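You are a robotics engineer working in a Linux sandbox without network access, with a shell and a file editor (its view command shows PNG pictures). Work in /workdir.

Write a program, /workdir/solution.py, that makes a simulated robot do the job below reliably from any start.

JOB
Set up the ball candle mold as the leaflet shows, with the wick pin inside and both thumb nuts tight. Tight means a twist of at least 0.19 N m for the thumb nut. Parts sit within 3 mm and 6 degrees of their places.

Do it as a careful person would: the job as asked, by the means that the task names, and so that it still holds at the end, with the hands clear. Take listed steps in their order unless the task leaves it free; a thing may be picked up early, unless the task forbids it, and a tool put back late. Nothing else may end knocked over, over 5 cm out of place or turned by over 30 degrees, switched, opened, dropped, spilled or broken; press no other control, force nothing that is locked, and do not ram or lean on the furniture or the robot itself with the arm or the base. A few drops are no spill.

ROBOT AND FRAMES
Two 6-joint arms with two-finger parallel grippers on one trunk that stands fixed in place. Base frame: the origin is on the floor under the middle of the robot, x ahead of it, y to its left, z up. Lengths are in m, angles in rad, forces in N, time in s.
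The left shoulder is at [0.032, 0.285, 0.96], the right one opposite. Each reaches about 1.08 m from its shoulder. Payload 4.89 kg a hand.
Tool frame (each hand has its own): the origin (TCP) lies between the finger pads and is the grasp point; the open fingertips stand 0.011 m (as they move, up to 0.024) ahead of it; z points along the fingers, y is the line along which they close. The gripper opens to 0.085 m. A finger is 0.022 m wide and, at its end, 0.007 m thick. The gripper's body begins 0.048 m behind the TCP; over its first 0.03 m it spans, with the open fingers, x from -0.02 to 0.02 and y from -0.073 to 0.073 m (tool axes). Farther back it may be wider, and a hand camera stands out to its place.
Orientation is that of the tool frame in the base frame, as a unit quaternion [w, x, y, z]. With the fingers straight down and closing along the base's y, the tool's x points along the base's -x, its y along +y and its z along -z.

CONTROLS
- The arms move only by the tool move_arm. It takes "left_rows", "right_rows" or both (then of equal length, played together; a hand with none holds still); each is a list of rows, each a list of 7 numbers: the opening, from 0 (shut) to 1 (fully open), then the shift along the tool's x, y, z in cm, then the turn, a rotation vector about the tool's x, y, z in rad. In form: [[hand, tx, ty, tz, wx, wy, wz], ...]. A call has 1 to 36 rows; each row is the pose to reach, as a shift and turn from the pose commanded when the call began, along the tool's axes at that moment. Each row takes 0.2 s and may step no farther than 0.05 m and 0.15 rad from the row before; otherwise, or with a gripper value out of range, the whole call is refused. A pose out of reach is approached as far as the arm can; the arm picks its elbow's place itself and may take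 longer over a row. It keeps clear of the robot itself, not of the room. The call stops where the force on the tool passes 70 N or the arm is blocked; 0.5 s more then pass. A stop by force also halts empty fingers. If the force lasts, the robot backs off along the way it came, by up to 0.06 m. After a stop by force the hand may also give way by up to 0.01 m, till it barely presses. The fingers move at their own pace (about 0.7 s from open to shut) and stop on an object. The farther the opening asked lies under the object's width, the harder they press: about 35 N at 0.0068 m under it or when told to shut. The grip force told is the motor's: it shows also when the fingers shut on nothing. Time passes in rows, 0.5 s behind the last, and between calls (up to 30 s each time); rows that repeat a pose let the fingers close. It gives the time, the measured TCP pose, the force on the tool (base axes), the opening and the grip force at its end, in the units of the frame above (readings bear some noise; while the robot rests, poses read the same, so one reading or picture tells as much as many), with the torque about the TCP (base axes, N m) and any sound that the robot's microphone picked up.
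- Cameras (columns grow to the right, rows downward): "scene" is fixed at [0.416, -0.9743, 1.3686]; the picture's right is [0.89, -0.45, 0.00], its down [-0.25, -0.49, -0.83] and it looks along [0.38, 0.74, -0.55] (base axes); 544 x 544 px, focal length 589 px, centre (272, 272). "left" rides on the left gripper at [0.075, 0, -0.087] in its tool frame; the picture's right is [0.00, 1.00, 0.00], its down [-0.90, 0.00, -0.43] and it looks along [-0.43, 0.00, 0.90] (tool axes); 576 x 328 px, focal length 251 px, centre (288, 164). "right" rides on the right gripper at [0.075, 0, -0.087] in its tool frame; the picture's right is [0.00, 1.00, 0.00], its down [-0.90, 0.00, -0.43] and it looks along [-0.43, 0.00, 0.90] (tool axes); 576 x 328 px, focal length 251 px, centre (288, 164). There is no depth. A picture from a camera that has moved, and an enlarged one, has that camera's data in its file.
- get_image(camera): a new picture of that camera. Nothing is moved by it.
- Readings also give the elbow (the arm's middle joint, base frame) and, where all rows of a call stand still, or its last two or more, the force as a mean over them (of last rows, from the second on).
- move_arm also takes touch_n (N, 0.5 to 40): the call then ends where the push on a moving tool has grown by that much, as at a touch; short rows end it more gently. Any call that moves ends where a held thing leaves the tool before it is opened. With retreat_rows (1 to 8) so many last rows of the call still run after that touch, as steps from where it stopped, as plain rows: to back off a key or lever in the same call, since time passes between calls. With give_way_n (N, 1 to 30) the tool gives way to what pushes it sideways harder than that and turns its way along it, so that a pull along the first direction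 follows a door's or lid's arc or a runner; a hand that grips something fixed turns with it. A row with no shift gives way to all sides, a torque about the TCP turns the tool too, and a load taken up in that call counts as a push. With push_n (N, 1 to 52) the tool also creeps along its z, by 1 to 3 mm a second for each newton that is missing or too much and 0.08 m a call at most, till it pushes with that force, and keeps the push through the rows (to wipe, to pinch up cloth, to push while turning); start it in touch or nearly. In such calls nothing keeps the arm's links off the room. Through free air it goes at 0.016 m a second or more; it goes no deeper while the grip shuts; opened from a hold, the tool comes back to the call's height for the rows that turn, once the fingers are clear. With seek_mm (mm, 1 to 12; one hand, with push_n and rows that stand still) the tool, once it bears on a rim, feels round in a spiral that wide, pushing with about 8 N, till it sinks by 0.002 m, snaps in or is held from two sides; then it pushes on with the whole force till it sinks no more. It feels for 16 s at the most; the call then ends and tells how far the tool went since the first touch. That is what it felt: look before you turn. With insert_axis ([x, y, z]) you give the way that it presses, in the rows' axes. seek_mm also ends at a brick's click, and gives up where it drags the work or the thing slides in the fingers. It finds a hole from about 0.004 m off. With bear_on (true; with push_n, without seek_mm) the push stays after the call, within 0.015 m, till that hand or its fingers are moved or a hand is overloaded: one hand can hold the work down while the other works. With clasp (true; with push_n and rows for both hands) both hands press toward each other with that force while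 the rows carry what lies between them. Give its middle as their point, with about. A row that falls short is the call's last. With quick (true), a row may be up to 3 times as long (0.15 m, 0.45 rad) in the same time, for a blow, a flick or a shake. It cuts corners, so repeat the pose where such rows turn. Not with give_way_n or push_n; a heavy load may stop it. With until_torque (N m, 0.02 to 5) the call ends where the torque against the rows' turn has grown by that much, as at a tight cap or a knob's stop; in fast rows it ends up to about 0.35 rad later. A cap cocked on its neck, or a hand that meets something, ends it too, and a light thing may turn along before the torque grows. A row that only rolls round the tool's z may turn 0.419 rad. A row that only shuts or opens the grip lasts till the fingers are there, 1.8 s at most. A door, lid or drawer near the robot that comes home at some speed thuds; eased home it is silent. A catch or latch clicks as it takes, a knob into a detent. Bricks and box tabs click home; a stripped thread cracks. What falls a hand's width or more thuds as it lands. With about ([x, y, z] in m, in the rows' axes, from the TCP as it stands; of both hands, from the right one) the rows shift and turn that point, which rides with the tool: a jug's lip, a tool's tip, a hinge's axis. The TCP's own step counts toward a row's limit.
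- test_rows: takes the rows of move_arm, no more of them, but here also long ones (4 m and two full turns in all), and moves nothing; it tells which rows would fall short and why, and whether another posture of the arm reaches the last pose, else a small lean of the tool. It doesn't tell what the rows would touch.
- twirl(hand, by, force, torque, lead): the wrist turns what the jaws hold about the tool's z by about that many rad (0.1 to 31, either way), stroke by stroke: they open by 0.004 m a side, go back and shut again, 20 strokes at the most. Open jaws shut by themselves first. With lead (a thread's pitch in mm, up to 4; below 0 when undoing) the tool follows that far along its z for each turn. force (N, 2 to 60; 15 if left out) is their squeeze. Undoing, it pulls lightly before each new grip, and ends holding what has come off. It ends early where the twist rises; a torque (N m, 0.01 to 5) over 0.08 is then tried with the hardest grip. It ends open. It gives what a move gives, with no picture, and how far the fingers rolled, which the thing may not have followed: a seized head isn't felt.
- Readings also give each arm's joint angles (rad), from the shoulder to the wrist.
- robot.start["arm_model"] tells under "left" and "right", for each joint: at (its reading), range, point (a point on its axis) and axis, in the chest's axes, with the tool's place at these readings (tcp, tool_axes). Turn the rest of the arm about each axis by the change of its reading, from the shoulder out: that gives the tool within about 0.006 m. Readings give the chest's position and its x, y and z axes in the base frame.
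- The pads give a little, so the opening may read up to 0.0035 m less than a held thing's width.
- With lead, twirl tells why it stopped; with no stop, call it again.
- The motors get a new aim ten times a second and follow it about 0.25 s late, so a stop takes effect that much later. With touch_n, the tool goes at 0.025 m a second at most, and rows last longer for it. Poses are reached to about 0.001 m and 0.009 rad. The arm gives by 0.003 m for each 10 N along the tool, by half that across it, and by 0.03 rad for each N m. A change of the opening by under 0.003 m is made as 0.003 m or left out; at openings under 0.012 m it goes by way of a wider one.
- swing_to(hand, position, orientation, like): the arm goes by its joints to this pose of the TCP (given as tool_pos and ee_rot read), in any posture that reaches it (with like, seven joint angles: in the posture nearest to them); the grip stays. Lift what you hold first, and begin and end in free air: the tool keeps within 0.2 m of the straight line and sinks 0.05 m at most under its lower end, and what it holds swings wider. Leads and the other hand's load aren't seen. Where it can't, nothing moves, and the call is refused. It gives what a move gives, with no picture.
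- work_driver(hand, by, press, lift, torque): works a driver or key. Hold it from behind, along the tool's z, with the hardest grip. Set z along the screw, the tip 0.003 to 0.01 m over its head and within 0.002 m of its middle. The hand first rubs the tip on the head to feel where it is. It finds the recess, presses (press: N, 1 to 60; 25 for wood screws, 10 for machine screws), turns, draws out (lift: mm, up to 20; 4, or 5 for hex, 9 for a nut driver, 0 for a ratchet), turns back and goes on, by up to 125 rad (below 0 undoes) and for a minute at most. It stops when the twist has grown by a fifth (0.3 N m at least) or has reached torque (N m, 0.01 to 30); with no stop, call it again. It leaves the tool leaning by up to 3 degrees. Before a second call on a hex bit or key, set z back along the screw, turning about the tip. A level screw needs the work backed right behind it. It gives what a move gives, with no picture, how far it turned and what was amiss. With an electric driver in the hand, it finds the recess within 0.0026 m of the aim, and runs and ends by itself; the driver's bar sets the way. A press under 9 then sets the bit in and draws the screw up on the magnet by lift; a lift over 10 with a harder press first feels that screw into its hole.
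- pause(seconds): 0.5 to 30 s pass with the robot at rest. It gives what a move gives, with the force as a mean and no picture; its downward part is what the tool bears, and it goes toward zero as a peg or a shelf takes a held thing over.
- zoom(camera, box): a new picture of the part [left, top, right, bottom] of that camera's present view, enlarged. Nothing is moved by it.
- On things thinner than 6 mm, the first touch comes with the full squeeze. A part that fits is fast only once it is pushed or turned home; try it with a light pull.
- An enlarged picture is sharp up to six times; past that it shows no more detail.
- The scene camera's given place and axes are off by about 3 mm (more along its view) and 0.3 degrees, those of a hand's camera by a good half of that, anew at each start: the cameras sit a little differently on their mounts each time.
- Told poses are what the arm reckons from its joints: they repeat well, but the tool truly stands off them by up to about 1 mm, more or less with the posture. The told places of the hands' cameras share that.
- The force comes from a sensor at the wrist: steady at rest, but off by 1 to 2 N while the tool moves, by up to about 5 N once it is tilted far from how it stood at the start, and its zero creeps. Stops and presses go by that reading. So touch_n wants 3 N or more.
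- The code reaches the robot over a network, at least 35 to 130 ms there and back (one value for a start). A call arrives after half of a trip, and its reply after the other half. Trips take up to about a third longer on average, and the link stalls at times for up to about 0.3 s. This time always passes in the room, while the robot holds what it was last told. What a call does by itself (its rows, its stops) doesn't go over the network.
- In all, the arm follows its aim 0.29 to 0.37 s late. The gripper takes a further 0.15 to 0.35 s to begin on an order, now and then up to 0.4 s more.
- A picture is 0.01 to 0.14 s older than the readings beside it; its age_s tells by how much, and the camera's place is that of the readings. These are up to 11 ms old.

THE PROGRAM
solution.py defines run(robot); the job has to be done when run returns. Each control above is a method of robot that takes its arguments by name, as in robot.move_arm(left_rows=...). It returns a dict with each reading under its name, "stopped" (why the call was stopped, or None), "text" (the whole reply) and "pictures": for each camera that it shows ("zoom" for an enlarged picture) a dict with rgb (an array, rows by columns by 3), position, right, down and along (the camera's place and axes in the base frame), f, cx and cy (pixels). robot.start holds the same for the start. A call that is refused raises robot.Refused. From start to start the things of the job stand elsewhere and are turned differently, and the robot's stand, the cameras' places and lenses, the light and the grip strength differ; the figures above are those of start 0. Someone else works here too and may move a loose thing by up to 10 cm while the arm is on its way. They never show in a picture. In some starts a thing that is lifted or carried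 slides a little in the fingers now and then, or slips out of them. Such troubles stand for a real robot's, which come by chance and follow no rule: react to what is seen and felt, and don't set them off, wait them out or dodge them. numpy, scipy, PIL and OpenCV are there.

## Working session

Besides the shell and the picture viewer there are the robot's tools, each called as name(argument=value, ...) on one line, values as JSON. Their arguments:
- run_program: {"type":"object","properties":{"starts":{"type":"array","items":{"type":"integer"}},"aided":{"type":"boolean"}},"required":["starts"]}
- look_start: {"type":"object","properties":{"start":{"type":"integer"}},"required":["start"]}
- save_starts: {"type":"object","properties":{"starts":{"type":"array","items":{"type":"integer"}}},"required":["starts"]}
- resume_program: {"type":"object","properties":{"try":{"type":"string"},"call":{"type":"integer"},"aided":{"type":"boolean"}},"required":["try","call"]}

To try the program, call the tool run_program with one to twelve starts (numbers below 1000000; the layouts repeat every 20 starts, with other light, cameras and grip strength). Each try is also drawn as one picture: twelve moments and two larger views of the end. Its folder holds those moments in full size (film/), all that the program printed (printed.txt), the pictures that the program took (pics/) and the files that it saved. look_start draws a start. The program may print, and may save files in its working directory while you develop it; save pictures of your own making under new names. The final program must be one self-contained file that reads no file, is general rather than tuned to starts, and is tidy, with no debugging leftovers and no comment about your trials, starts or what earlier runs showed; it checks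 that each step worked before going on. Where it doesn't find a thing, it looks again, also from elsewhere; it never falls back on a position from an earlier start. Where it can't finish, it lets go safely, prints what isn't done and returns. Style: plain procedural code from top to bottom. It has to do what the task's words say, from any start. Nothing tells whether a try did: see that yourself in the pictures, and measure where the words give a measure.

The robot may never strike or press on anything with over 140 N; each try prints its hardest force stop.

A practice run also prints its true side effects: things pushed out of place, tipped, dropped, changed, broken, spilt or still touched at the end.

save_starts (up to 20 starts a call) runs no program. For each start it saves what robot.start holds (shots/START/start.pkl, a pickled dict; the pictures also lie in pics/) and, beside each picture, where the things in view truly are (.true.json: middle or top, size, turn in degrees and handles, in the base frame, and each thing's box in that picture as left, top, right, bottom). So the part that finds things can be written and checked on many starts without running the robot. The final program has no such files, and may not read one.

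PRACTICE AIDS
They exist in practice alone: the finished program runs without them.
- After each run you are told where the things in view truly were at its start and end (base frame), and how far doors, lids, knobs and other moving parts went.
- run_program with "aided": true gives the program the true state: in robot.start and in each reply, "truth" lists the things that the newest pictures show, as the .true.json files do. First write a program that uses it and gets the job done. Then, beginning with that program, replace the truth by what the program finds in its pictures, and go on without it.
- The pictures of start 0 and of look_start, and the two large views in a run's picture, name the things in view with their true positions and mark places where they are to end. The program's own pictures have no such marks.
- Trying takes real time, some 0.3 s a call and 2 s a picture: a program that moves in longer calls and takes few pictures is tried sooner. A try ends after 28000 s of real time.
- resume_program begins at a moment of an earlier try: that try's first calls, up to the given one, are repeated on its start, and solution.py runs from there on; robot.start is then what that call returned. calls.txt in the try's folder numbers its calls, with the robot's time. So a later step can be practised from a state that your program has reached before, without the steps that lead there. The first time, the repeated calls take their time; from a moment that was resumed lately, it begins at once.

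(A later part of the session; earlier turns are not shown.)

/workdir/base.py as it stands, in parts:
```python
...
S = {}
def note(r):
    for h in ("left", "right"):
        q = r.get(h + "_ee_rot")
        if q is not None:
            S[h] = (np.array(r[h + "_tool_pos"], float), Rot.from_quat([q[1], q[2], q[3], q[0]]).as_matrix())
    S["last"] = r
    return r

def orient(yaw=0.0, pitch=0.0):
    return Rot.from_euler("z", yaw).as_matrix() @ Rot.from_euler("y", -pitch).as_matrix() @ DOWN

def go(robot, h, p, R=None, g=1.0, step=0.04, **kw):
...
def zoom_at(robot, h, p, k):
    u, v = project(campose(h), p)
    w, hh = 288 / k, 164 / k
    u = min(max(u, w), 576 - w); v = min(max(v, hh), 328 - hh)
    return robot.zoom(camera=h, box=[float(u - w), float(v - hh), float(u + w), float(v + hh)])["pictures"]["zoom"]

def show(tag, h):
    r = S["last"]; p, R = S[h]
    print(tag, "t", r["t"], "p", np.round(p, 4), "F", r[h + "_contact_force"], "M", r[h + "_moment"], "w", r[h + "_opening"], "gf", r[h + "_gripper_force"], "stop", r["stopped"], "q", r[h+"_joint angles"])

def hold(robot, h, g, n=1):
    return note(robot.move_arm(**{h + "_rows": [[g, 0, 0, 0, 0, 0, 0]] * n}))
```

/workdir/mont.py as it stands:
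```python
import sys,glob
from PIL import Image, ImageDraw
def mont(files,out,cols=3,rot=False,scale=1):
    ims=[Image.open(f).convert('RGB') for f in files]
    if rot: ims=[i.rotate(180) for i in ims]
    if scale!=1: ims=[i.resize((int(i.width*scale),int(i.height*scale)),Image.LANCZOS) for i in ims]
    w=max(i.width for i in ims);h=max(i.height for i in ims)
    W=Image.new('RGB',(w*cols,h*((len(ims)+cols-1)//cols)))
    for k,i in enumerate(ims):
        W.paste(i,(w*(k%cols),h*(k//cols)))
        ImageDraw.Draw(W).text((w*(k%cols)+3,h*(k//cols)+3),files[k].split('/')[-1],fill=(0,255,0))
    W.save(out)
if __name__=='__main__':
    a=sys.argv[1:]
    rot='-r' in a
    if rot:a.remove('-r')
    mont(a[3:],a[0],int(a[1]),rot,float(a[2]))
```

run_program(starts=[0])

```text
start 0: the program ran to its end; ended at 92 s after 80 calls; force stops 0; side effects: none; picture: runs/005_start0/film.png
truly, at the start (base frame, m): mold stand middle [0.839, -0.018, 0.771], turned -83.0 degrees; lower mold half middle [0.77, 0.153, 0.757], turned -82.0 degrees; wick pin middle [0.874, -0.172, 0.799], turned -90.0 degrees; red gasket middle [0.866, -0.25, 0.755], turned 0.0 degrees; domed mold half middle [0.89, 0.155, 0.761], turned -91.0 degrees; yellow pouring cup middle [0.926, -0.172, 0.762], turned -90.0 degrees; thumb nut middle [0.833, -0.172, 0.758], turned -90.0 degrees; thumb nut middle [0.791, -0.171, 0.758], turned -90.0 degrees; wick bar middle [0.628, 0.314, 0.746], turned 0.0 degrees; wick bar middle [0.628, 0.361, 0.746], turned 0.0 degrees; wick bar middle [0.628, 0.408, 0.746], turned 0.0 degrees; wick bar middle [0.628, 0.455, 0.746], turned 0.0 degrees; parts board middle [0.866, -0.22, 0.748], turned -90.0 degrees
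truly, at the end (base frame, m): mold stand middle [0.787, -0.017, 0.771], turned -114.0 degrees; lower mold half middle [0.77, 0.153, 0.757], turned -82.0 degrees; wick pin middle [0.874, -0.172, 0.799], turned -90.0 degrees; red gasket middle [0.866, -0.25, 0.755], turned 0.0 degrees; domed mold half middle [0.89, 0.155, 0.761], turned -91.0 degrees; yellow pouring cup middle [0.926, -0.172, 0.762], turned -90.0 degrees; thumb nut middle [0.833, -0.172, 0.758], turned -90.0 degrees; thumb nut middle [0.791, -0.171, 0.758], turned -90.0 degrees; parts board middle [0.866, -0.22, 0.748], turned -90.0 degrees; wick bar middle [0.628, 0.314, 0.746], turned 0.0 degrees; wick bar middle [0.628, 0.361, 0.746], turned 0.0 degrees; wick bar middle [0.628, 0.408, 0.746], turned 0.0 degrees; wick bar middle [0.628, 0.455, 0.746], turned 0.0 degrees
.] 43.4
pause [-0.2  0.1  0.7] [-3.  1.  0.] 45.9
again [-0.2  0.1  0.6] [-3.  1.  0.] 46.9
again [ 0.4 -0.3 -0.8] [ 2. -2. -1.] 47.8
again [ 0.5 -0.2  0.5] [-3.  1.  0.] 48.7
again [-0.6  0.4 -0.7] [ 4. -4. -1.] 49.6
step 0 1 [-0.5  0.3 -0.5] [ 4. -4. -1.] 50.5
step 0 1 [ 0.2 -0.2 -0.3] [ 4. -4. -1.] 51.4
step 0 1 [ 0.   0.  -0.2] [ 4. -4. -1.] 52.3
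step 0 1 [ 0.   0.  -0.2] [ 4. -4. -1.] 53.3
step 0 -1 [ 0.   0.  -0.2] [ 4. -4. -1.] 54.2
step 0 -1 [ 0.   0.  -0.2] [ 4. -4. -1.] 55.1
step 0 -1 [ 0.   0.  -0.2] [ 4. -4. -1.] 56.0
step 0 -1 [-0.9  0.6 -0.6] [ 4. -4. -1.] 56.9
step 1 1 [-0.9  0.7 -0.5] [ 4. -4. -1.] 57.8
step 1 1 [-0.9  0.6 -0.5] [ 4. -4. -1.] 58.7
step 1 1 [-0.1  1.5 -0.3] [ 4. -4. -1.] 59.7
step 1 1 [-0.1  1.4 -0.4] [ 4. -4. -1.] 60.6
step 1 -1 [-0.1  1.4 -0.4] [ 4. -4. -1.] 61.5
step 1 -1 [-0.1  1.4 -0.4] [ 4. -4. -1.] 62.4
step 1 -1 [-1.   0.5 -0.4] [ 4. -4. -1.] 63.3
step 1 -1 [-1.   0.6 -0.4] [ 4. -4. -1.] 64.2
step 2 1 [-1.   0.6 -0.4] [ 4. -4. -1.] 65.2
step 2 1 [-1.   0.5 -0.4] [ 4. -4. -1.] 66.1
step 2 1 [-0.8  0.5  0.4] [ 4. -4. -1.] 67.0
step 2 1 [-0.8  0.5  0.4] [ 4. -4. -1.] 67.9
step 2 -1 [-0.8  0.5  0.4] [ 4. -4. -1.] 68.8
step 2 -1 [-0.8  0.5  0.4] [ 4. -4. -1.] 69.7
step 2 -1 [-0.8  0.6 -0.5] [ 4. -4. -1.] 70.6
step 2 -1 [-0.8  0.6 -0.5] [ 4. -4. -1.] 71.5
down [-0.6  0.5 -3.3] [ 4. -4. -1.] 72.9
down [-0.8  0.6 -6.4] [ 4. -4. -1.] 74.2
down [-0.8  0.5 -9.7] [ 4. -4. -1.] 75.5
down [ -0.8   0.8 -12.2] [ 4. -4. -1.] 76.8
down [ -0.9   0.7 -15.5] [ 4. -4. -1.] 78.1
down [ -0.7   0.5 -18.6] [ 4. -4. -1.] 79.5
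a t 81.0 p [ 0.8453 -0.0722  0.8597] F [0.3, -0.8, -0.3] M [0.09, 0.02, 0.01] w 0.0423 gf 0.1 stop None q [0.262, 1.033, 0.0, 0.731, 1.758, 1.574, 0.264]
a t 82.1 p [ 0.8457 -0.0721  0.7849] F [0.4, -0.5, -0.1] M [0.08, 0.06, -0.01] w 0.0423 gf 0.1 stop None q [0.26, 1.094, 0.0, 0.808, 1.906, 1.567, 0.26]
grip t 84.3 p [ 0.8458 -0.073   0.7852] F [-0.1, -2.9, 0.9] M [-0.12, 0.12, -0.06] w 0.0156 gf 35.1 stop None q [0.258, 1.094, 0.0, 0.81, 1.906, 1.569, 0.258]
pull t 88.6 p [ 0.757  -0.072   0.7827] F [3.0, 0.0, 0.0] M [0.04, 0.01, -0.16] w 0.0159 gf 34.6 stop None q [0.29, 0.892, 0.0, 1.223, 2.119, 1.569, -0.206]
open t 90.1 p [ 0.7557 -0.0725  0.7847] F [0.4, -0.6, -0.4] M [0.07, 0.06, 0.01] w 0.0423 gf 0.0 stop None q [0.29, 0.887, 0.0, 1.227, 2.119, 1.569, -0.215]
up t 91.6 p [ 0.7561 -0.0724  0.8853] F [0.1, -0.7, -0.1] M [0.11, 0.03, -0.02] w 0.0423 gf 0.0 stop None q [0.291, 0.778, 0.0, 1.143, 1.923, 1.573, 0.29]
```

```bash
cd /workdir; cat $(ls -d runs/* | tail -1)/printed.txt | grep -v "^left_\|^chest"
```

```text
arrive [-0.2  0.3 -0.1] [-2.  0.  0.] 2.7
pause [-0.1 -0.2  0.2] [ 0. -2.  0.] 4.3
pause [-0.1 -0.2  0.2] [ 0. -2.  0.] 6.8
again [-0.2 -0.3  0.1] [ 0. -2.  0.] 7.7
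again [0.3 0.7 0.2] [ 0. -2.  0.] 8.6
again [-0.2 -0.2  0.4] [4. 6. 0.] 9.6
again [-0.2 -0.3 -1. ] [ 0. -2.  0.] 10.5
step 0 1 [ 0.6 -0.9 -0.8] [ 0. -2.  0.] 11.4
step 0 1 [ 0.5 -0.8 -0.9] [ 0. -2.  0.] 12.3
step 0 1 [ 0.5 -0.8 -0.8] [ 0. -2.  0.] 13.2
step 0 1 [ 1.9 -0.1 -0.6] [ 0. -2.  0.] 14.1
step 0 -1 [ 1.9 -0.1 -0.5] [ 0. -2.  0.] 15.1
step 0 -1 [ 0.9  0.1 -0.8] [ 0. -2.  0.] 16.0
step 0 -1 [ 1.  -0.1 -1. ] [ 0. -2.  0.] 16.9
step 0 -1 [-0.3 -0.7 -0.7] [ 0. -2.  0.] 17.8
step 1 1 [-0.3 -0.7 -0.7] [ 0. -2.  0.] 18.7
step 1 1 [ 0.3  0.6 -0.9] [ 0. -2.  0.] 19.6
step 1 1 [ 0.3  0.5 -0.9] [ 0. -2.  0.] 20.6
step 1 1 [ 0.3  0.5 -0.9] [ 0. -2.  0.] 21.5
step 1 -1 [ 0.3  0.5 -0.9] [ 0. -2.  0.] 22.4
step 1 -1 [ 0.3  0.5 -0.9] [ 0. -2.  0.] 23.3
step 1 -1 [ 0.3  0.5 -0.9] [ 0. -2.  0.] 24.2
step 1 -1 [ 0.6 -0.8 -1. ] [ 0. -2.  0.] 25.1
step 2 1 [ 0.4 -0.4 -1. ] [ 0. -2.  0.] 26.0
step 2 1 [ 0.3 -0.4 -0.1] [ 0. -2.  0.] 26.9
step 2 1 [ 0.3 -0.4 -0.2] [ 0. -2.  0.] 27.9
step 2 1 [ 0.3 -0.4 -0.2] [ 0. -2.  0.] 28.8
step 2 -1 [ 0.3 -0.4 -0.2] [ 0. -2.  0.] 29.7
step 2 -1 [ 0.3 -0.4 -0.2] [ 0. -2.  0.] 30.6
step 2 -1 [ 0.3 -0.4 -0.2] [ 0. -2.  0.] 31.5
step 2 -1 [ 0.2 -0.3 -1. ] [ 0. -2.  0.] 32.4
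down [ 0.2 -0.4 -4. ] [ 0. -2.  0.] 33.8
down [ 0.2 -0.4 -6.8] [ 0. -2.  0.] 35.1
down [ 0.3 -0.4 -9.5] [ 0. -2.  0.] 36.4
down [  0.4  -0.2 -12.6] [ 0. -2.  0.] 37.7
down [  0.4  -0.2 -15.6] [ 0. -2.  0.] 39.0
down [  0.3  -0.4 -18.8] [ 0. -2.  0.] 40.3
arrive [-0.3  0.   0.5] [-3. -1. -0.] 41.9
pause [-0.2  0.1  0.6] [-3.  1.  0.] 43.4
pause [-0.2  0.1  0.7] [-3.  1.  0.] 45.9
again [-0.2  0.1  0.6] [-3.  1.  0.] 46.9
again [ 0.4 -0.3 -0.8] [ 2. -2. -1.] 47.8
again [ 0.5 -0.2  0.5] [-3.  1.  0.] 48.7
again [-0.6  0.4 -0.7] [ 4. -4. -1.] 49.6
step 0 1 [-0.5  0.3 -0.5] [ 4. -4. -1.] 50.5
step 0 1 [ 0.2 -0.2 -0.3] [ 4. -4. -1.] 51.4
step 0 1 [ 0.   0.  -0.2] [ 4. -4. -1.] 52.3
step 0 1 [ 0.   0.  -0.2] [ 4. -4. -1.] 53.3
step 0 -1 [ 0.   0.  -0.2] [ 4. -4. -1.] 54.2
step 0 -1 [ 0.   0.  -0.2] [ 4. -4. -1.] 55.1
step 0 -1 [ 0.   0.  -0.2] [ 4. -4. -1.] 56.0
step 0 -1 [-0.9  0.6 -0.6] [ 4. -4. -1.] 56.9
step 1 1 [-0.9  0.7 -0.5] [ 4. -4. -1.] 57.8
step 1 1 [-0.9  0.6 -0.5] [ 4. -4. -1.] 58.7
step 1 1 [-0.1  1.5 -0.3] [ 4. -4. -1.] 59.7
step 1 1 [-0.1  1.4 -0.4] [ 4. -4. -1.] 60.6
step 1 -1 [-0.1  1.4 -0.4] [ 4. -4. -1.] 61.5
step 1 -1 [-0.1  1.4 -0.4] [ 4. -4. -1.] 62.4
step 1 -1 [-1.   0.5 -0.4] [ 4. -4. -1.] 63.3
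step 1 -1 [-1.   0.6 -0.4] [ 4. -4. -1.] 64.2
step 2 1 [-1.   0.6 -0.4] [ 4. -4. -1.] 65.2
step 2 1 [-1.   0.5 -0.4] [ 4. -4. -1.] 66.1
step 2 1 [-0.8  0.5  0.4] [ 4. -4. -1.] 67.0
step 2 1 [-0.8  0.5  0.4] [ 4. -4. -1.] 67.9
step 2 -1 [-0.8  0.5  0.4] [ 4. -4. -1.] 68.8
step 2 -1 [-0.8  0.5  0.4] [ 4. -4. -1.] 69.7
step 2 -1 [-0.8  0.6 -0.5] [ 4. -4. -1.] 70.6
step 2 -1 [-0.8  0.6 -0.5] [ 4. -4. -1.] 71.5
down [-0.6  0.5 -3.3] [ 4. -4. -1.] 72.9
down [-0.8  0.6 -6.4] [ 4. -4. -1.] 74.2
down [-0.8  0.5 -9.7] [ 4. -4. -1.] 75.5
down [ -0.8   0.8 -12.2] [ 4. -4. -1.] 76.8
down [ -0.9   0.7 -15.5] [ 4. -4. -1.] 78.1
down [ -0.7   0.5 -18.6] [ 4. -4. -1.] 79.5
a t 81.0 p [ 0.8453 -0.0722  0.8597] F [0.3, -0.8, -0.3] M [0.09, 0.02, 0.01] w 0.0423 gf 0.1 stop None q [0.262, 1.033, 0.0, 0.731, 1.758, 1.574, 0.264]
a t 82.1 p [ 0.8457 -0.0721  0.7849] F [0.4, -0.5, -0.1] M [0.08, 0.06, -0.01] w 0.0423 gf 0.1 stop None q [0.26, 1.094, 0.0, 0.808, 1.906, 1.567, 0.26]
grip t 84.3 p [ 0.8458 -0.073   0.7852] F [-0.1, -2.9, 0.9] M [-0.12, 0.12, -0.06] w 0.0156 gf 35.1 stop None q [0.258, 1.094, 0.0, 0.81, 1.906, 1.569, 0.258]
pull t 88.6 p [ 0.757  -0.072   0.7827] F [3.0, 0.0, 0.0] M [0.04, 0.01, -0.16] w 0.0159 gf 34.6 stop None q [0.29, 0.892, 0.0, 1.223, 2.119, 1.569, -0.206]
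open t 90.1 p [ 0.7557 -0.0725  0.7847] F [0.4, -0.6, -0.4] M [0.07, 0.06, 0.01] w 0.0423 gf 0.0 stop None q [0.29, 0.887, 0.0, 1.227, 2.119, 1.569, -0.215]
up t 91.6 p [ 0.7561 -0.0724  0.8853] F [0.1, -0.7, -0.1] M [0.11, 0.03, -0.02] w 0.0423 gf 0.0 stop None q [0.291, 0.778, 0.0, 1.143, 1.923, 1.573, 0.29]
```

```bash
cd /workdir; cat >> base.py <<'E'

def tip(w):
    return 0.024 - (0.05685 - np.sqrt(0.05715 ** 2 - (w / 2 - 0.0058) ** 2))

def rel(robot, h, d, g, step=0.04, **kw):
    d = S[h][1].T @ np.array(d, float)
    n = max(1, int(np.ceil(np.linalg.norm(d) / step)))
    return note(robot.move_arm(**{h + "_rows": [[float(g), *map(float, 100 * d * k / n), 0, 0, 0] for k in range(1, n + 1)]}, **kw))

RNG = np.random.default_rng(1)
def settle(robot, h, p, R, g, tol=0.0004):
    go(robot, h, p, R, g)
    for k in range(12):
        e = p - S[h][0]
        w = Rot.from_matrix(R @ S[h][1].T).as_rotvec()
        if np.linalg.norm(e[:2]) < tol + 0.00003 * k and abs(e[2]) < 0.001 and np.linalg.norm(w) < 0.009:
            break
        Rk = Rot.from_rotvec(0.5 * w + np.append(RNG.uniform(-0.003, 0.003, 2), 0)).as_matrix() @ S[h][1]
        go(robot, h, S[h][0] + 0.7 * e, Rk, g)
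    print("settled", k, np.round(e * 1000, 1), np.round(w * 1000))

def truth(robot, name, cam="scene"):
    r = robot.get_image(camera=cam)
    for t in r["truth"]:
        if t["name"] in name: print("  T", t["name"], t["centre"], t["yaw"], t["tilt"], t["foot_top_z"])

def snap(robot, h):
    return robot.get_image(camera=h)["pictures"][h]
E
cat base.py > solution.py; cat >> solution.py <<'E'

def pick(robot,h,c,ztip,R,w,wo):
    p=np.array([*c,ztip])-R[:,2]*tip(w)
    go(robot,h,p+[0,0,0.09],R,g=wo/0.085)
    snap(robot,h)
    settle(robot,h,p+[0,0,0.03],R,wo/0.085)
    rel(robot,h,[0,0,-0.03],wo/0.085,step=0.005,touch_n=6); show("down",h)
    hold(robot,h,0); show("grip",h)
    return S[h]

def carry_pose(grasp,c0,a0,c1,a1):
    Z=Rot.from_euler("z",a1-a0).as_matrix()
    return np.array(c1)+Z@(grasp[0]-np.array(c0)), Z@grasp[1]

def run(robot):
    note(robot.start)
    for h in ("left","right"): S["f"+h]=robot.start["pictures"][h]["f"]
    rad=np.radians
    st=np.array([0.839,-0.018]); sa=rad(97); u=np.array([np.cos(sa),np.sin(sa)])
    h="left"
    R=orient(rad(98-90-45),0.26)
    G=pick(robot,h,[0.770,0.153],0.763,R,0.078,0.085)
    rel(robot,h,[0,0,0.07],0); note(robot.pause(seconds=0.5)); show("lifted",h); snap(robot,h)
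    p,R=carry_pose(G,[0.77,0.153,0.770],rad(98),[*st,0.783],sa)
    go(robot,h,p+[0,0,0.06],R,0)
    settle(robot,h,p+[0,0,0.025],R,0); snap(robot,h)
    rel(robot,h,[0,0,-0.03],0,step=0.002,touch_n=5); show("placed",h); print(S[h][0]-p)
    hold(robot,h,1.0); rel(robot,h,[0,0,0.06],1.0); snap(robot,h)
    go(robot,h,[0.80,0.2,0.92],orient(),1.0)
    truth(robot,["mold stand","lower mold half"])
    h="right"
    R=orient(rad(10),0.26)
    go(robot,h,[0.80,-0.17,0.93],R,0.3)
    G=pick(robot,h,[0.874,-0.172],0.800,R,0.003,0.02)
    rel(robot,h,[0,0,0.07],0); note(robot.pause(seconds=0.5)); show("lifted",h); snap(robot,h)
    p,R=carry_pose(G,[0.874,-0.172,0.745],0,[*st,0.757],0)
    go(robot,h,p+[0,0,0.06],R,0)
    settle(robot,h,p+[0,0,0.015],R,0); snap(robot,h)
    rel(robot,h,[0,0,-0.02],0,step=0.001,touch_n=3); show("placed",h); print(S[h][0]-p)
    hold(robot,h,0.25); rel(robot,h,[0,0,0.09],0.25); snap(robot,h)
    truth(robot,["mold stand","lower mold half","wick pin"])
    R=orient(0,0.1)
    go(robot,h,[0.78,-0.22,0.90],R,0.5)
    G=pick(robot,h,[0.866-0.054,-0.25],0.7515,R,0.02,0.035)
    rel(robot,h,[0,0,0.12],0); note(robot.pause(seconds=0.5)); show("lifted",h); snap(robot,h)
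    p,R=carry_pose(G,[0.866,-0.25,0.754],0,[*st,0.787],sa)
    go(robot,h,p+[0,0,0.09],R,0); snap(robot,h)
    settle(robot,h,p+[0,0,0.022],R,0); snap(robot,h)
    rel(robot,h,[0,0,-0.019],0,step=0.001,touch_n=4); show("placed",h); print(S[h][0]-p)
    hold(robot,h,0.35); rel(robot,h,[0,0,0.09],0.35); snap(robot,h)
    go(robot,h,[0.74,-0.2,0.92],orient(),0.5)
    truth(robot,["mold stand","lower mold half","wick pin","red gasket"])
    h="left"
    R=orient(rad(-20),0.26)
    G=pick(robot,h,[0.890,0.155],0.772,R,0.024,0.04)
    rel(robot,h,[0,0,0.135],0); note(robot.pause(seconds=0.5)); show("lifted",h); snap(robot,h)
    p,R=carry_pose(G,[0.890,0.155,0.740],rad(89),[*st,0.790],sa)
    go(robot,h,p+[0,0,0.085],R,0); snap(robot,h)
    settle(robot,h,p+[0,0,0.018],R,0); snap(robot,h)
    rel(robot,h,[0,0,-0.022],0,step=0.001,touch_n=5); show("placed",h); print(S[h][0]-p)
    hold(robot,h,0.45); rel(robot,h,[0,0,0.07],0.45); snap(robot,h)
    go(robot,h,[0.70,0.25,0.95],orient(),1.0)
    truth(robot,["mold stand","lower mold half","wick pin","red gasket","domed mold half"])
    h="right"
    R=orient(0,0)
    G=pick(robot,h,[0.791,-0.171],0.7605,R,0.025,0.04)
    rel(robot,h,[0,0,0.08],0); note(robot.pause(seconds=0.5)); show("lifted",h); snap(robot,h)
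    p,R=carry_pose(G,[0.791,-0.171,0.745],0,[*(st-0.055*u),0.802],0)
    go(robot,h,p+[0,0,0.02],R,0); snap(robot,h)
    settle(robot,h,p+[0,0,0.004],R,0); snap(robot,h)
    rel(robot,h,[0,0,-0.012],0,step=0.001,touch_n=4); show("placed",h); print(S[h][0]-p)
    snap(robot,h)
E
```

```text
(no output)
```

run_program(starts=[0], aided=true)

```text
start 0: the program ran to its end; ended at 118 s after 107 calls; force stops 0; side effects: mold nut b is still touched; picture: runs/006_start0/film.png
truly, at the start (base frame, m): mold stand middle [0.839, -0.018, 0.771], turned -83.0 degrees; lower mold half middle [0.77, 0.153, 0.757], turned -82.0 degrees; wick pin middle [0.874, -0.172, 0.799], turned -90.0 degrees; red gasket middle [0.866, -0.25, 0.755], turned 0.0 degrees; domed mold half middle [0.89, 0.155, 0.761], turned -91.0 degrees; yellow pouring cup middle [0.926, -0.172, 0.762], turned -90.0 degrees; thumb nut middle [0.833, -0.172, 0.758], turned -90.0 degrees; thumb nut middle [0.791, -0.171, 0.758], turned -90.0 degrees; wick bar middle [0.628, 0.314, 0.746], turned 0.0 degrees; wick bar middle [0.628, 0.361, 0.746], turned 0.0 degrees; wick bar middle [0.628, 0.408, 0.746], turned 0.0 degrees; wick bar middle [0.628, 0.455, 0.746], turned 0.0 degrees; parts board middle [0.866, -0.22, 0.748], turned -90.0 degrees
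truly, at the end (base frame, m): mold stand middle [0.839, -0.018, 0.771], turned -83.0 degrees; lower mold half middle [0.839, -0.018, 0.771], turned -83.0 degrees; wick pin middle [0.84, -0.018, 0.812], turned -92.0 degrees; red gasket middle [0.839, -0.017, 0.79], turned 97.0 degrees; domed mold half middle [0.839, -0.018, 0.812], turned -83.0 degrees; yellow pouring cup middle [0.926, -0.172, 0.762], turned -90.0 degrees; thumb nut middle [0.833, -0.172, 0.758], turned -90.0 degrees; thumb nut middle [0.846, -0.072, 0.814], turned -90.0 degrees; parts board middle [0.866, -0.22, 0.748], turned -90.0 degrees; wick bar middle [0.628, 0.314, 0.746], turned 0.0 degrees; wick bar middle [0.628, 0.361, 0.746], turned 0.0 degrees; wick bar middle [0.628, 0.408, 0.746], turned 0.0 degrees; wick bar middle [0.628, 0.455, 0.746], turned 0.0 degrees; red wick stopper middle [0.683, 0.525, 0.746], turned -90.0 degrees; red wick stopper middle [0.733, 0.525, 0.746], turned -90.0 degrees
01] w 0.0201 gf 33.7 stop None q [0.23, 1.049, 0.0, 0.833, 1.894, 1.47, -1.457]
[6.53659895e-05 4.52783041e-05 3.60000000e-03]
  T mold stand [0.839, -0.018, 0.771] -83.0 0 [0.74, 0.802]
  T lower mold half [0.839, -0.018, 0.771] -83.0 0 [0.754, 0.788]
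  T wick pin [0.839, -0.018, 0.811] -93.0 0 [0.757, 0.865]
  T red gasket [0.839, -0.017, 0.79] 97.0 0 [0.788, 0.791]
settled 4 [ 0.2 -0.4  0.3] [-1.  1. -3.]
down t 88.6 p [0.8843 0.1572 0.795 ] F [0.0, 0.0, 1.4] M [0.02, 0.07, 0.01] w 0.0399 gf 0.0 stop None q [0.138, 0.981, 0.0, 1.103, 2.34, 1.518, -0.202]
grip t 89.9 p [0.8843 0.1572 0.795 ] F [0.2, -0.3, 1.5] M [0.08, 0.07, 0.01] w 0.0225 gf 35.2 stop None q [0.138, 0.981, 0.0, 1.103, 2.34, 1.52, -0.202]
lifted t 92.5 p [0.8838 0.1574 0.9297] F [-0.4, -0.2, -0.1] M [0.03, 0.0, 0.0] w 0.0225 gf 35.0 stop None q [0.138, 0.841, 0.0, 1.0, 2.098, 1.518, -0.202]
settled 0 [ 0.1  0.2 -0.7] [ 0.  2. -1.]
placed t 98.3 p [ 0.8334 -0.0162  0.8565] F [0.6, 0.3, 2.1] M [0.07, 0.02, -0.11] w 0.0225 gf 34.8 stop stopped in row 12 (left hand): the force on the tool changed by as much as was asked; the commanded pose now lies on the row's line, as far along as the tool got q [0.374, 0.976, 0.0, 0.942, 2.178, 1.614, 0.159]
[0.00035071 0.0004147  0.0115    ]
  T mold stand [0.839, -0.018, 0.771] -83.0 0 [0.74, 0.802]
  T lower mold half [0.839, -0.018, 0.771] -83.0 0 [0.754, 0.788]
  T wick pin [0.84, -0.018, 0.811] -92.0 0 [0.757, 0.866]
  T red gasket [0.839, -0.017, 0.79] 97.0 0 [0.788, 0.791]
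  T domed mold half [0.839, -0.018, 0.812] -83.0 0 [0.791, 0.833]
settled 1 [-0.3  0.1 -0.7] [-4.  0.  4.]
down t 109.3 p [ 0.7912 -0.1713  0.7848] F [-0.3, 0.1, 0.3] M [-0.03, -0.04, 0.02] w 0.0399 gf 0.1 stop None q [0.152, 0.876, 0.0, 1.246, 2.122, 1.567, 0.157]
grip t 110.7 p [ 0.7912 -0.1713  0.7848] F [-0.2, -0.2, 0.3] M [0.01, -0.05, 0.01] w 0.0249 gf 34.8 stop None q [0.152, 0.876, 0.0, 1.246, 2.122, 1.567, 0.157]
lifted t 113.0 p [ 0.7914 -0.1714  0.8645] F [0.0, -0.2, -1.4] M [0.04, 0.0, -0.02] w 0.0249 gf 35.1 stop None q [0.152, 0.784, 0.0, 1.19, 1.976, 1.567, 0.157]
settled 1 [-0.2 -0.2 -0.2] [0. 0. 0.]
placed t 118.2 p [ 0.8461 -0.0729  0.8413] F [-0.3, -0.5, 0.3] M [0.07, -0.01, 0.01] w 0.0249 gf 34.4 stop stopped in row 7 (right hand): the force on the tool changed by as much as was asked; the commanded pose now lies on the row's line, as far along as the tool got q [0.258, 1.042, 0.0, 0.763, 1.805, 1.567, 0.262]
[ 1.97186113e-04 -9.96165973e-06 -5.00000000e-04]
```

```bash
cd /workdir; cat $(ls -d runs/* | tail -1)/printed.txt | sed 's/ q \[.*//; s/the force on the tool changed.*/touch/'
```

```text
settled 5 [-0.3  0.4 -0.5] [-0.  7.  0.]
down t 10.0 p [0.7678 0.1548 0.7762] F [-0.2, -0.3, 0.8] M [0.05, 0.02, 0.03] w 0.0852 gf 0.0 stop None
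grip t 12.0 p [0.7678 0.1548 0.7766] F [-0.4, -0.3, 0.7] M [0.06, -0.01, 0.04] w 0.0777 gf 34.6 stop None
lifted t 14.1 p [0.7675 0.1547 0.8466] F [-0.3, -0.1, -0.1] M [0.02, 0.0, 0.01] w 0.0777 gf 34.3 stop None
settled 3 [ 0.3 -0.3  0.8] [ 1.  3. -0.]
placed t 23.2 p [ 0.8369 -0.0158  0.791 ] F [-0.4, 0.0, 1.6] M [0.14, 0.03, 0.04] w 0.0777 gf 35.4 stop stopped in row 15 (left hand): touch
[6.82505978e-05 3.61878855e-04 1.40000000e-03]
  T mold stand [0.839, -0.018, 0.771] -83.0 0 [0.74, 0.802]
  T lower mold half [0.838, -0.018, 0.771] -83.0 0 [0.754, 0.788]
settled 0 [ 0.1 -0.2 -0.1] [-4.  1.  4.]
down t 34.5 p [ 0.8674 -0.1733  0.8229] F [0.5, -1.4, 0.7] M [0.19, 0.09, 0.07] w 0.0195 gf 0.0 stop None
grip t 36.0 p [ 0.8676 -0.1732  0.823 ] F [0.5, -0.7, 0.4] M [0.11, 0.07, 0.06] w 0.0033 gf 29.7 stop None
lifted t 38.2 p [ 0.8677 -0.1729  0.8927] F [0.5, -1.4, 0.4] M [0.17, 0.07, 0.06] w 0.0033 gf 29.3 stop None
settled 0 [ 0.  -0.1  0.2] [0. 0. 0.]
placed t 44.5 p [ 0.8328 -0.0192  0.8381] F [0.3, -1.5, 1.3] M [0.17, 0.13, 0.08] w 0.0033 gf 29.8 stop stopped in row 15 (right hand): touch
[2.0000000e-04 6.9388939e-18 3.1000000e-03]
  T mold stand [0.839, -0.018, 0.771] -83.0 0 [0.74, 0.802]
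  T lower mold half [0.839, -0.018, 0.771] -83.0 0 [0.754, 0.788]
  T wick pin [0.839, -0.018, 0.812] -93.0 0 [0.757, 0.866]
settled 2 [ 0.2 -0.4 -0.1] [8. 2. 2.]
down t 55.2 p [ 0.8102 -0.2501  0.7758] F [0.5, -0.8, 0.4] M [0.11, 0.09, 0.01] w 0.0348 gf 0.0 stop None
grip t 56.7 p [ 0.8099 -0.2503  0.7756] F [0.2, -1.0, 0.4] M [0.12, 0.08, 0.03] w 0.0201 gf 35.1 stop None
lifted t 59.1 p [ 0.8101 -0.2503  0.8951] F [0.0, -0.6, -0.6] M [0.07, 0.01, -0.01] w 0.0201 gf 34.7 stop None
settled 6 [-0.3  0.5  0.2] [ 0. -6.  4.]
placed t 74.1 p [ 0.8462 -0.0736  0.8122] F [-0.3, -0.7, 1.1] M [0.09, 0.01, 0.01] w 0.0201 gf 33.7 stop None
[6.53659895e-05 4.52783041e-05 3.60000000e-03]
  T mold stand [0.839, -0.018, 0.771] -83.0 0 [0.74, 0.802]
  T lower mold half [0.839, -0.018, 0.771] -83.0 0 [0.754, 0.788]
  T wick pin [0.839, -0.018, 0.811] -93.0 0 [0.757, 0.865]
  T red gasket [0.839, -0.017, 0.79] 97.0 0 [0.788, 0.791]
settled 4 [ 0.2 -0.4  0.3] [-1.  1. -3.]
down t 88.6 p [0.8843 0.1572 0.795 ] F [0.0, 0.0, 1.4] M [0.02, 0.07, 0.01] w 0.0399 gf 0.0 stop None
grip t 89.9 p [0.8843 0.1572 0.795 ] F [0.2, -0.3, 1.5] M [0.08, 0.07, 0.01] w 0.0225 gf 35.2 stop None
lifted t 92.5 p [0.8838 0.1574 0.9297] F [-0.4, -0.2, -0.1] M [0.03, 0.0, 0.0] w 0.0225 gf 35.0 stop None
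settled 0 [ 0.1  0.2 -0.7] [ 0.  2. -1.]
placed t 98.3 p [ 0.8334 -0.0162  0.8565] F [0.6, 0.3, 2.1] M [0.07, 0.02, -0.11] w 0.0225 gf 34.8 stop stopped in row 12 (left hand): touch
[0.00035071 0.0004147  0.0115    ]
  T mold stand [0.839, -0.018, 0.771] -83.0 0 [0.74, 0.802]
  T lower mold half [0.839, -0.018, 0.771] -83.0 0 [0.754, 0.788]
  T wick pin [0.84, -0.018, 0.811] -92.0 0 [0.757, 0.866]
  T red gasket [0.839, -0.017, 0.79] 97.0 0 [0.788, 0.791]
  T domed mold half [0.839, -0.018, 0.812] -83.0 0 [0.791, 0.833]
settled 1 [-0.3  0.1 -0.7] [-4.  0.  4.]
down t 109.3 p [ 0.7912 -0.1713  0.7848] F [-0.3, 0.1, 0.3] M [-0.03, -0.04, 0.02] w 0.0399 gf 0.1 stop None
grip t 110.7 p [ 0.7912 -0.1713  0.7848] F [-0.2, -0.2, 0.3] M [0.01, -0.05, 0.01] w 0.0249 gf 34.8 stop None
lifted t 113.0 p [ 0.7914 -0.1714  0.8645] F [0.0, -0.2, -1.4] M [0.04, 0.0, -0.02] w 0.0249 gf 35.1 stop None
settled 1 [-0.2 -0.2 -0.2] [0. 0. 0.]
placed t 118.2 p [ 0.8461 -0.0729  0.8413] F [-0.3, -0.5, 0.3] M [0.07, -0.01, 0.01] w 0.0249 gf 34.4 stop stopped in row 7 (right hand): touch
[ 1.97186113e-04 -9.96165973e-06 -5.00000000e-04]
```

```bash
cd /workdir; P=runs/006_start0/pics; F=($(ls $P/*png | grep -v 000_ | grep -v scene)); echo ${#F[@]}; python3 mont.py -r /tmp/a.png 3 0.95 ${F[@]:0:24}; grep -n "" runs/006_start0/calls.txt | tail -3
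```

```text
23
105:105 116.3 s get_image
106:106 118.2 s move_arm
107:107 118.3 s get_image
```

View /tmp/a.png

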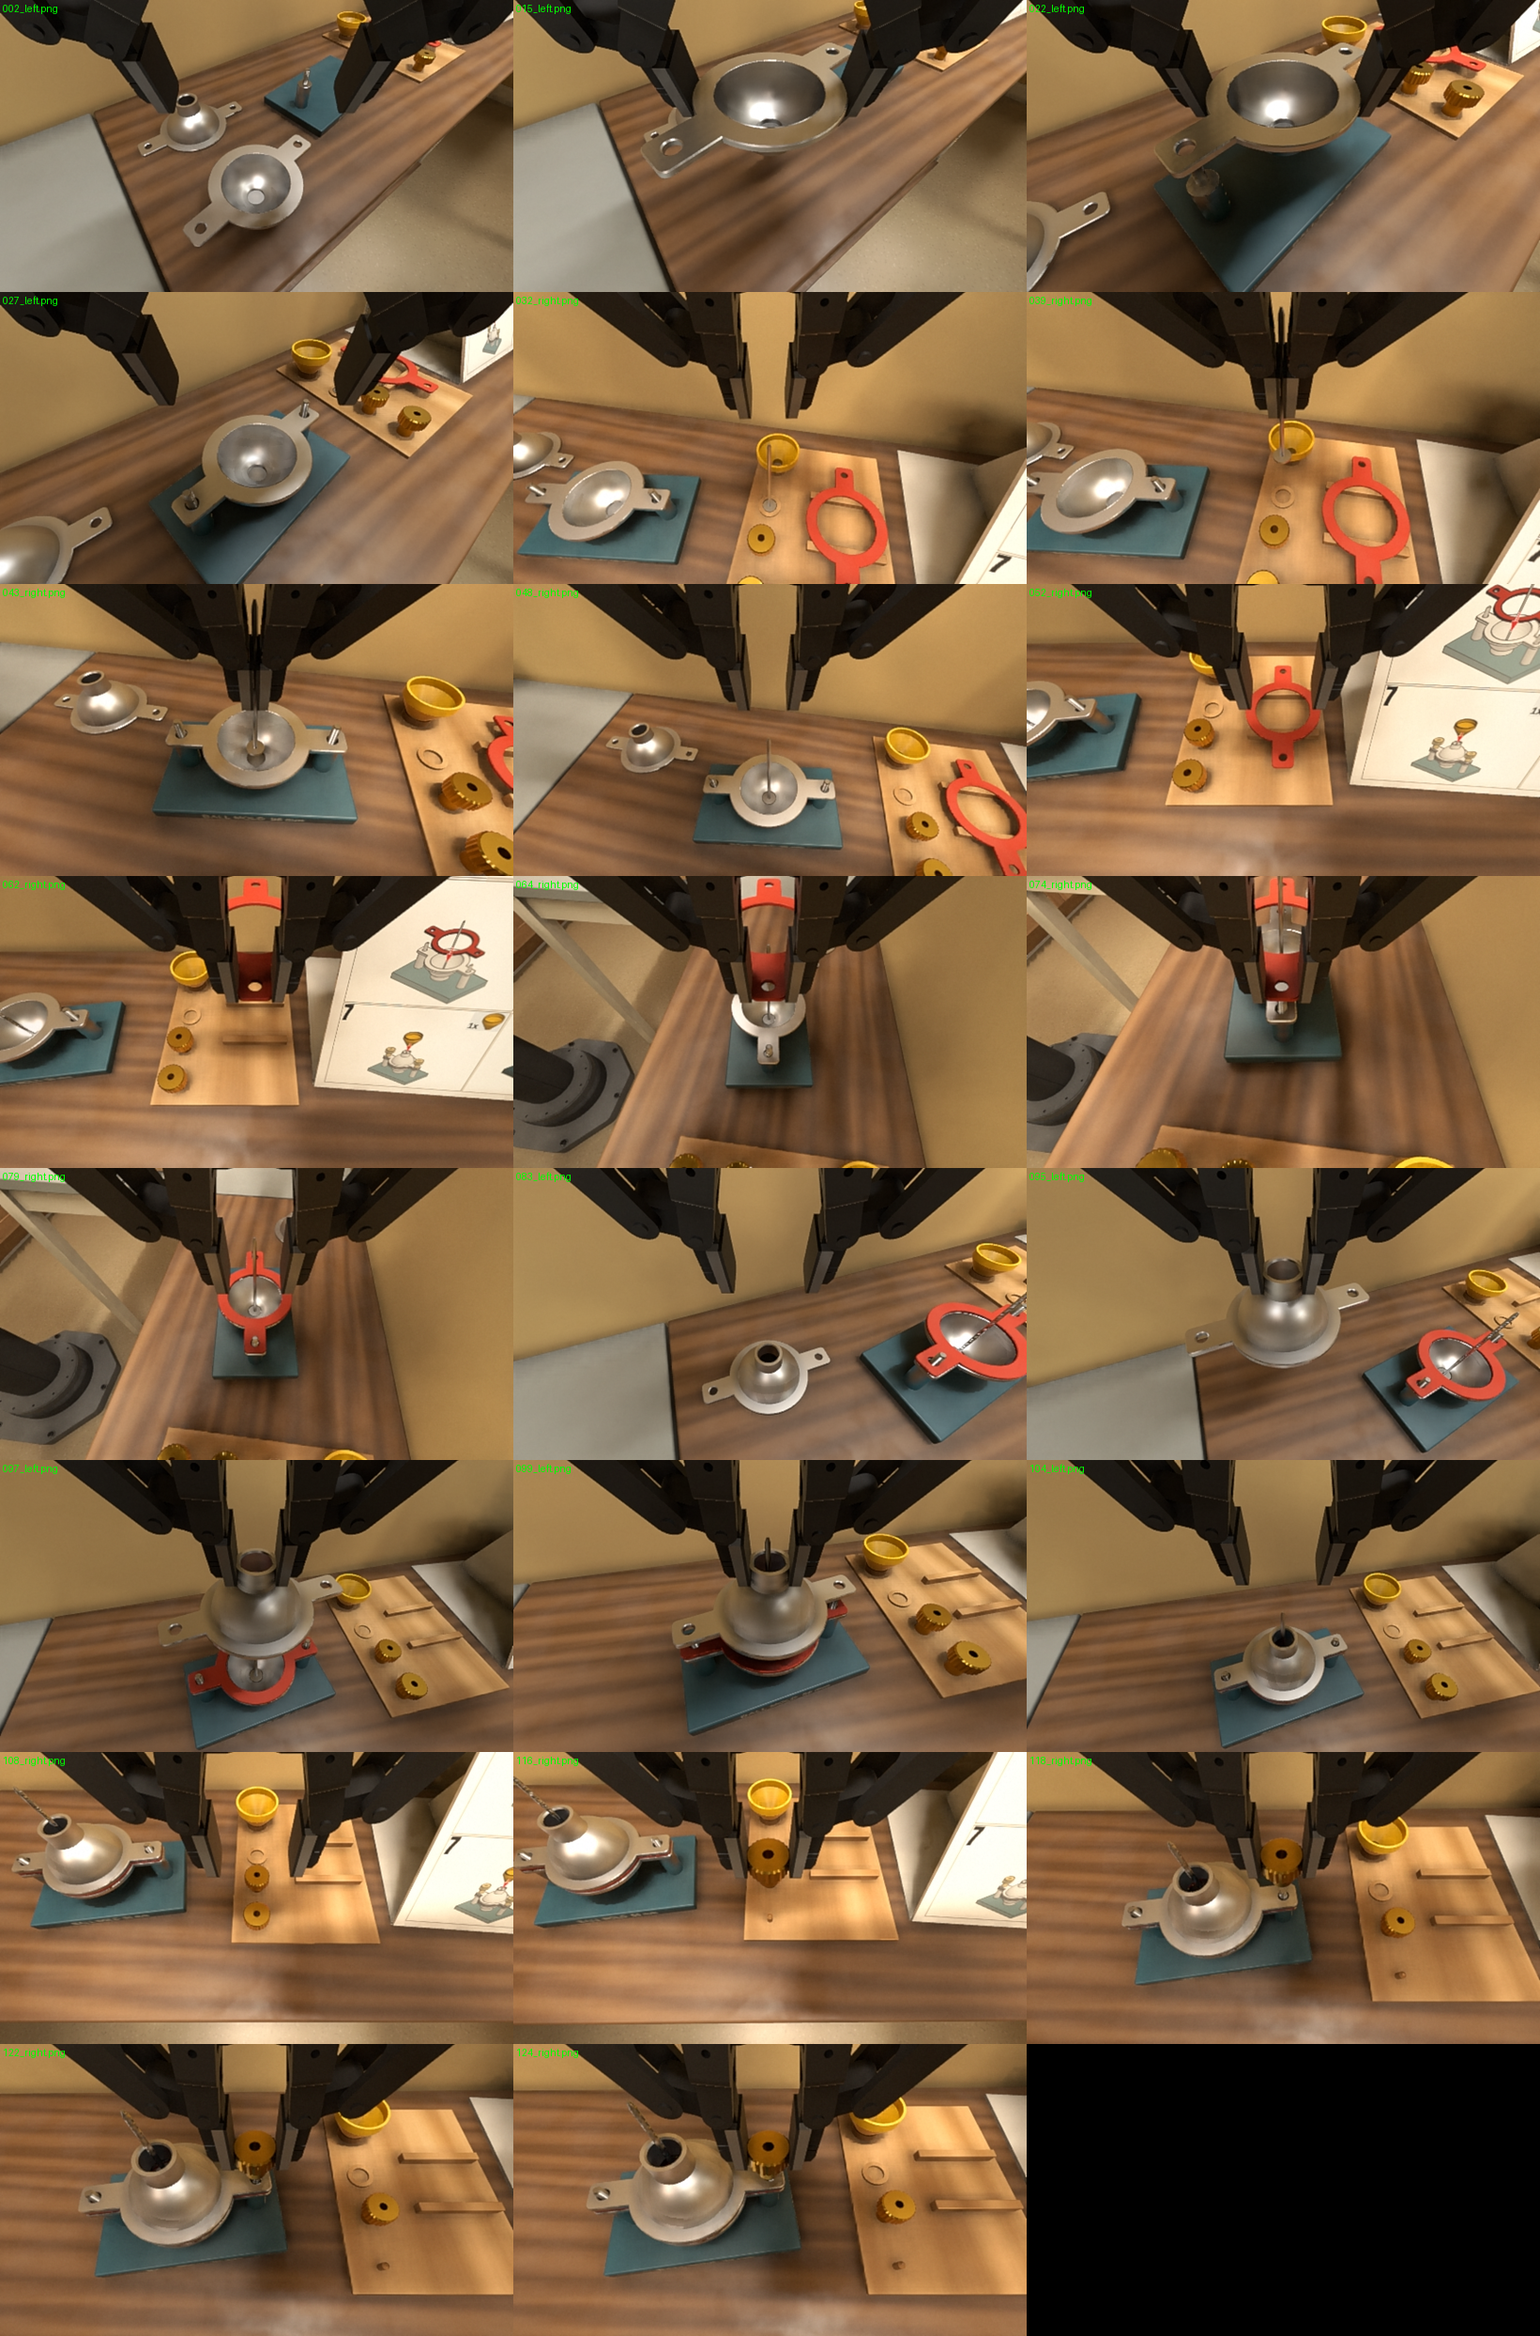

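```bash
cd /workdir; cp solution.py exp1.py; cat base.py > solution.py; cat >> solution.py <<'E'
def brief(r):
    print("   ", [l for l in r["text"].split("\n") if not l.startswith(("left_","right_","chest","right j"))])
def run(robot):
    note(robot.start)
    for h in ("left","right"): S["f"+h]=251.4
    h="right"
    show("start",h)
    r=note(robot.move_arm(right_rows=[[0,0,0,0,0,0,0.2*k] for k in range(1,8)],push_n=4)); show("turn",h); brief(r)
    note(robot.pause(seconds=0.5)); show("pause",h)
    zoom_at(robot,h,[0.846,-0.072,0.81],3)
    rel(robot,h,[0,0,0.003],0,step=0.001,touch_n=5); show("pull",h)
    note(robot.pause(seconds=0.5)); show("pause",h)
    rel(robot,h,[0,0,-0.003],0,step=0.001,touch_n=4); show("back",h)
    for k in range(4):
        r=note(robot.twirl(hand=h,by=20,lead=1.0,torque=0.25)); show("twirl",h); brief(r)
        truth(robot,["mold stand","thumb nut"],"right")
        if r["stopped"]: break
E
```

```text
(no output)
```

resume_program(try="006_start0", call=107, aided=true)

```text
start 0: the program ran to its end; ended at 293 s after 12 calls; force stops 0; side effects: none; picture: runs/007_start0/film.png
truly, at the start (base frame, m): mold stand middle [0.839, -0.018, 0.771], turned -83.0 degrees; lower mold half middle [0.77, 0.153, 0.757], turned -82.0 degrees; wick pin middle [0.874, -0.172, 0.799], turned -90.0 degrees; red gasket middle [0.866, -0.25, 0.755], turned 0.0 degrees; domed mold half middle [0.89, 0.155, 0.761], turned -91.0 degrees; yellow pouring cup middle [0.926, -0.172, 0.762], turned -90.0 degrees; thumb nut middle [0.833, -0.172, 0.758], turned -90.0 degrees; thumb nut middle [0.791, -0.171, 0.758], turned -90.0 degrees; wick bar middle [0.628, 0.314, 0.746], turned 0.0 degrees; wick bar middle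 [0.628, 0.361, 0.746], turned 0.0 degrees; wick bar middle [0.628, 0.408, 0.746], turned 0.0 degrees; wick bar middle [0.628, 0.455, 0.746], turned 0.0 degrees; parts board middle [0.866, -0.22, 0.748], turned -90.0 degrees
truly, at the end (base frame, m): mold stand middle [0.839, -0.018, 0.771], turned -83.0 degrees; lower mold half middle [0.839, -0.018, 0.771], turned -83.0 degrees; wick pin middle [0.84, -0.018, 0.811], turned -92.0 degrees; red gasket middle [0.839, -0.017, 0.79], turned 97.0 degrees; domed mold half middle [0.839, -0.018, 0.812], turned -83.0 degrees; yellow pouring cup middle [0.926, -0.172, 0.762], turned -90.0 degrees; thumb nut middle [0.833, -0.172, 0.758], turned -90.0 degrees; thumb nut middle [0.846, -0.072, 0.808], turned -113.0 degrees; parts board middle [0.866, -0.22, 0.748], turned -90.0 degrees; wick bar middle [0.628, 0.314, 0.746], turned 0.0 degrees; wick bar middle [0.628, 0.361, 0.746], turned 0.0 degrees; wick bar middle [0.628, 0.408, 0.746], turned 0.0 degrees; wick bar middle [0.628, 0.455, 0.746], turned 0.0 degrees; red wick stopper middle [0.683, 0.525, 0.746], turned -90.0 degrees; red wick stopper middle [0.733, 0.525, 0.746], turned -90.0 degrees; waxed wick middle [0.698, 0.65, 0.781], turned -90.0 degrees
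start t 118.3 p [ 0.8461 -0.073   0.8412] F [-0.1, -0.5, -0.1] M [0.03, 0.02, 0.01] w 0.0249 gf 35.0 stop None q [0.258, 1.042, 0.0, 0.763, 1.805, 1.567, 0.262]
turn t 120.4 p [ 0.8464 -0.0726  0.841 ] F [0.1, -0.7, 2.7] M [0.08, -0.03, 0.03] w 0.0249 gf 34.8 stop None q [0.258, 1.042, 0.0, 0.766, 1.812, 1.567, 1.656]
    ['t: 120.4']
pause t 121.5 p [ 0.8464 -0.0726  0.841 ] F [0.1, -0.7, 2.7] M [0.08, -0.04, 0.02] w 0.0249 gf 35.0 stop None q [0.258, 1.042, 0.0, 0.766, 1.812, 1.567, 1.656]
pull t 122.8 p [ 0.8464 -0.0726  0.841 ] F [0.5, -0.9, -2.1] M [0.1, -0.03, -0.02] w 0.0249 gf 35.3 stop None q [0.258, 1.042, 0.0, 0.766, 1.812, 1.567, 1.656]
pause t 123.9 p [ 0.8464 -0.0726  0.841 ] F [-0.3, -0.9, -2.3] M [0.1, -0.03, -0.02] w 0.0249 gf 34.7 stop None q [0.258, 1.042, 0.0, 0.766, 1.812, 1.567, 1.656]
back t 125.2 p [ 0.8464 -0.0726  0.841 ] F [2.4, -1.9, 1.2] M [0.08, -0.01, -0.02] w 0.0249 gf 34.4 stop None q [0.258, 1.04, 0.0, 0.768, 1.815, 1.567, 1.656]
twirl t 190.6 p [ 0.8468 -0.0725  0.8402] F [0.1, -0.7, -0.4] M [0.08, 0.02, 0.0] w 0.0381 gf 0.0 stop None q [0.258, 1.047, 0.0, 0.757, 1.805, 1.566, 2.702]
    ['t: 190.6', 'fingers rolled: 16.755', 'strokes: 6']
  T mold stand [0.839, -0.018, 0.771] -83.0 0 [0.74, 0.802]
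  T thumb nut [0.833, -0.172, 0.758] -90.0 0 [0.745, 0.771]
  T thumb nut [0.846, -0.072, 0.811] -49.0 0 [0.798, 0.824]
twirl t 255.0 p [ 0.8463 -0.0726  0.8373] F [0.1, -0.5, 0.0] M [0.06, 0.01, 0.03] w 0.0381 gf 0.1 stop None q [0.262, 1.04, 0.0, 0.778, 1.833, 1.58, 2.7]
    ['t: 255.0', 'fingers rolled: 15.708', 'strokes: 6']
  T mold stand [0.839, -0.018, 0.771] -83.0 0 [0.74, 0.802]
  T thumb nut [0.833, -0.172, 0.758] -90.0 0 [0.745, 0.771]
  T thumb nut [0.846, -0.072, 0.809] 131.0 0 [0.796, 0.822]
twirl t 293.4 p [ 0.8455 -0.073   0.8367] F [0.6, -1.3, -0.5] M [0.19, 0.09, 0.01] w 0.0381 gf 0.0 stop the twist at the wrist rose to the torque asked for q [0.262, 1.042, 0.0, 0.777, 1.826, 1.578, 0.314]
    ['t: 293.4', 'fingers rolled: 4.398', 'strokes: 4', 'stopped: the twist at the wrist rose to the torque asked for']
  T mold stand [0.839, -0.018, 0.771] -83.0 0 [0.74, 0.802]
  T thumb nut [0.833, -0.172, 0.758] -90.0 0 [0.745, 0.771]
  T thumb nut [0.846, -0.072, 0.808] -113.0 0 [0.795, 0.821]
```

```bash
cd /workdir; tail -14 runs/007_start0/calls.txt; cat base.py > solution.py; cat >> solution.py <<'E'
def brief(r):
    print("   ", [l for l in r["text"].split("\n") if not l.startswith(("left_","right_","chest","right j"))])
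def run(robot):
    note(robot.start)
    for h in ("left","right"): S["f"+h]=251.4
    h="right"
    show("start",h)
    rel(robot,h,[0,0,-0.003],0.45)
    hold(robot,h,0); show("grip",h)
    for k in range(14):
        r=note(robot.move_arm(right_rows=[[0,0,0,0,0,0,0.04]]*3)); print(k,r["right_moment"],r["right_contact_force"],r["right_joint angles"][6],r["text"].split("\n")[-1][:60])
        if k%3==2: truth(robot,["mold stand","thumb nut"],"right")
    hold(robot,h,0.45)
    truth(robot,["mold stand","thumb nut"],"right")
    hold(robot,h,0); show("grip",h)
    for k in range(10):
        r=note(robot.move_arm(right_rows=[[0,0,0,0,0,0,-0.02]]*3)); print(k,r["right_moment"],r["right_contact_force"],r["right_joint angles"][6],r["text"].split("\n")[-1][:60])
    truth(robot,["mold stand","thumb nut"],"right")
E
```

```text
106 118.2 s move_arm
107 118.3 s get_image
108 120.4 s move_arm
109 121.5 s pause
110 121.5 s zoom
111 122.8 s move_arm
112 123.9 s pause
113 125.2 s move_arm
114 190.6 s twirl
115 190.7 s get_image
116 255.0 s twirl
117 255.1 s get_image
118 293.4 s twirl
119 293.4 s get_image
```

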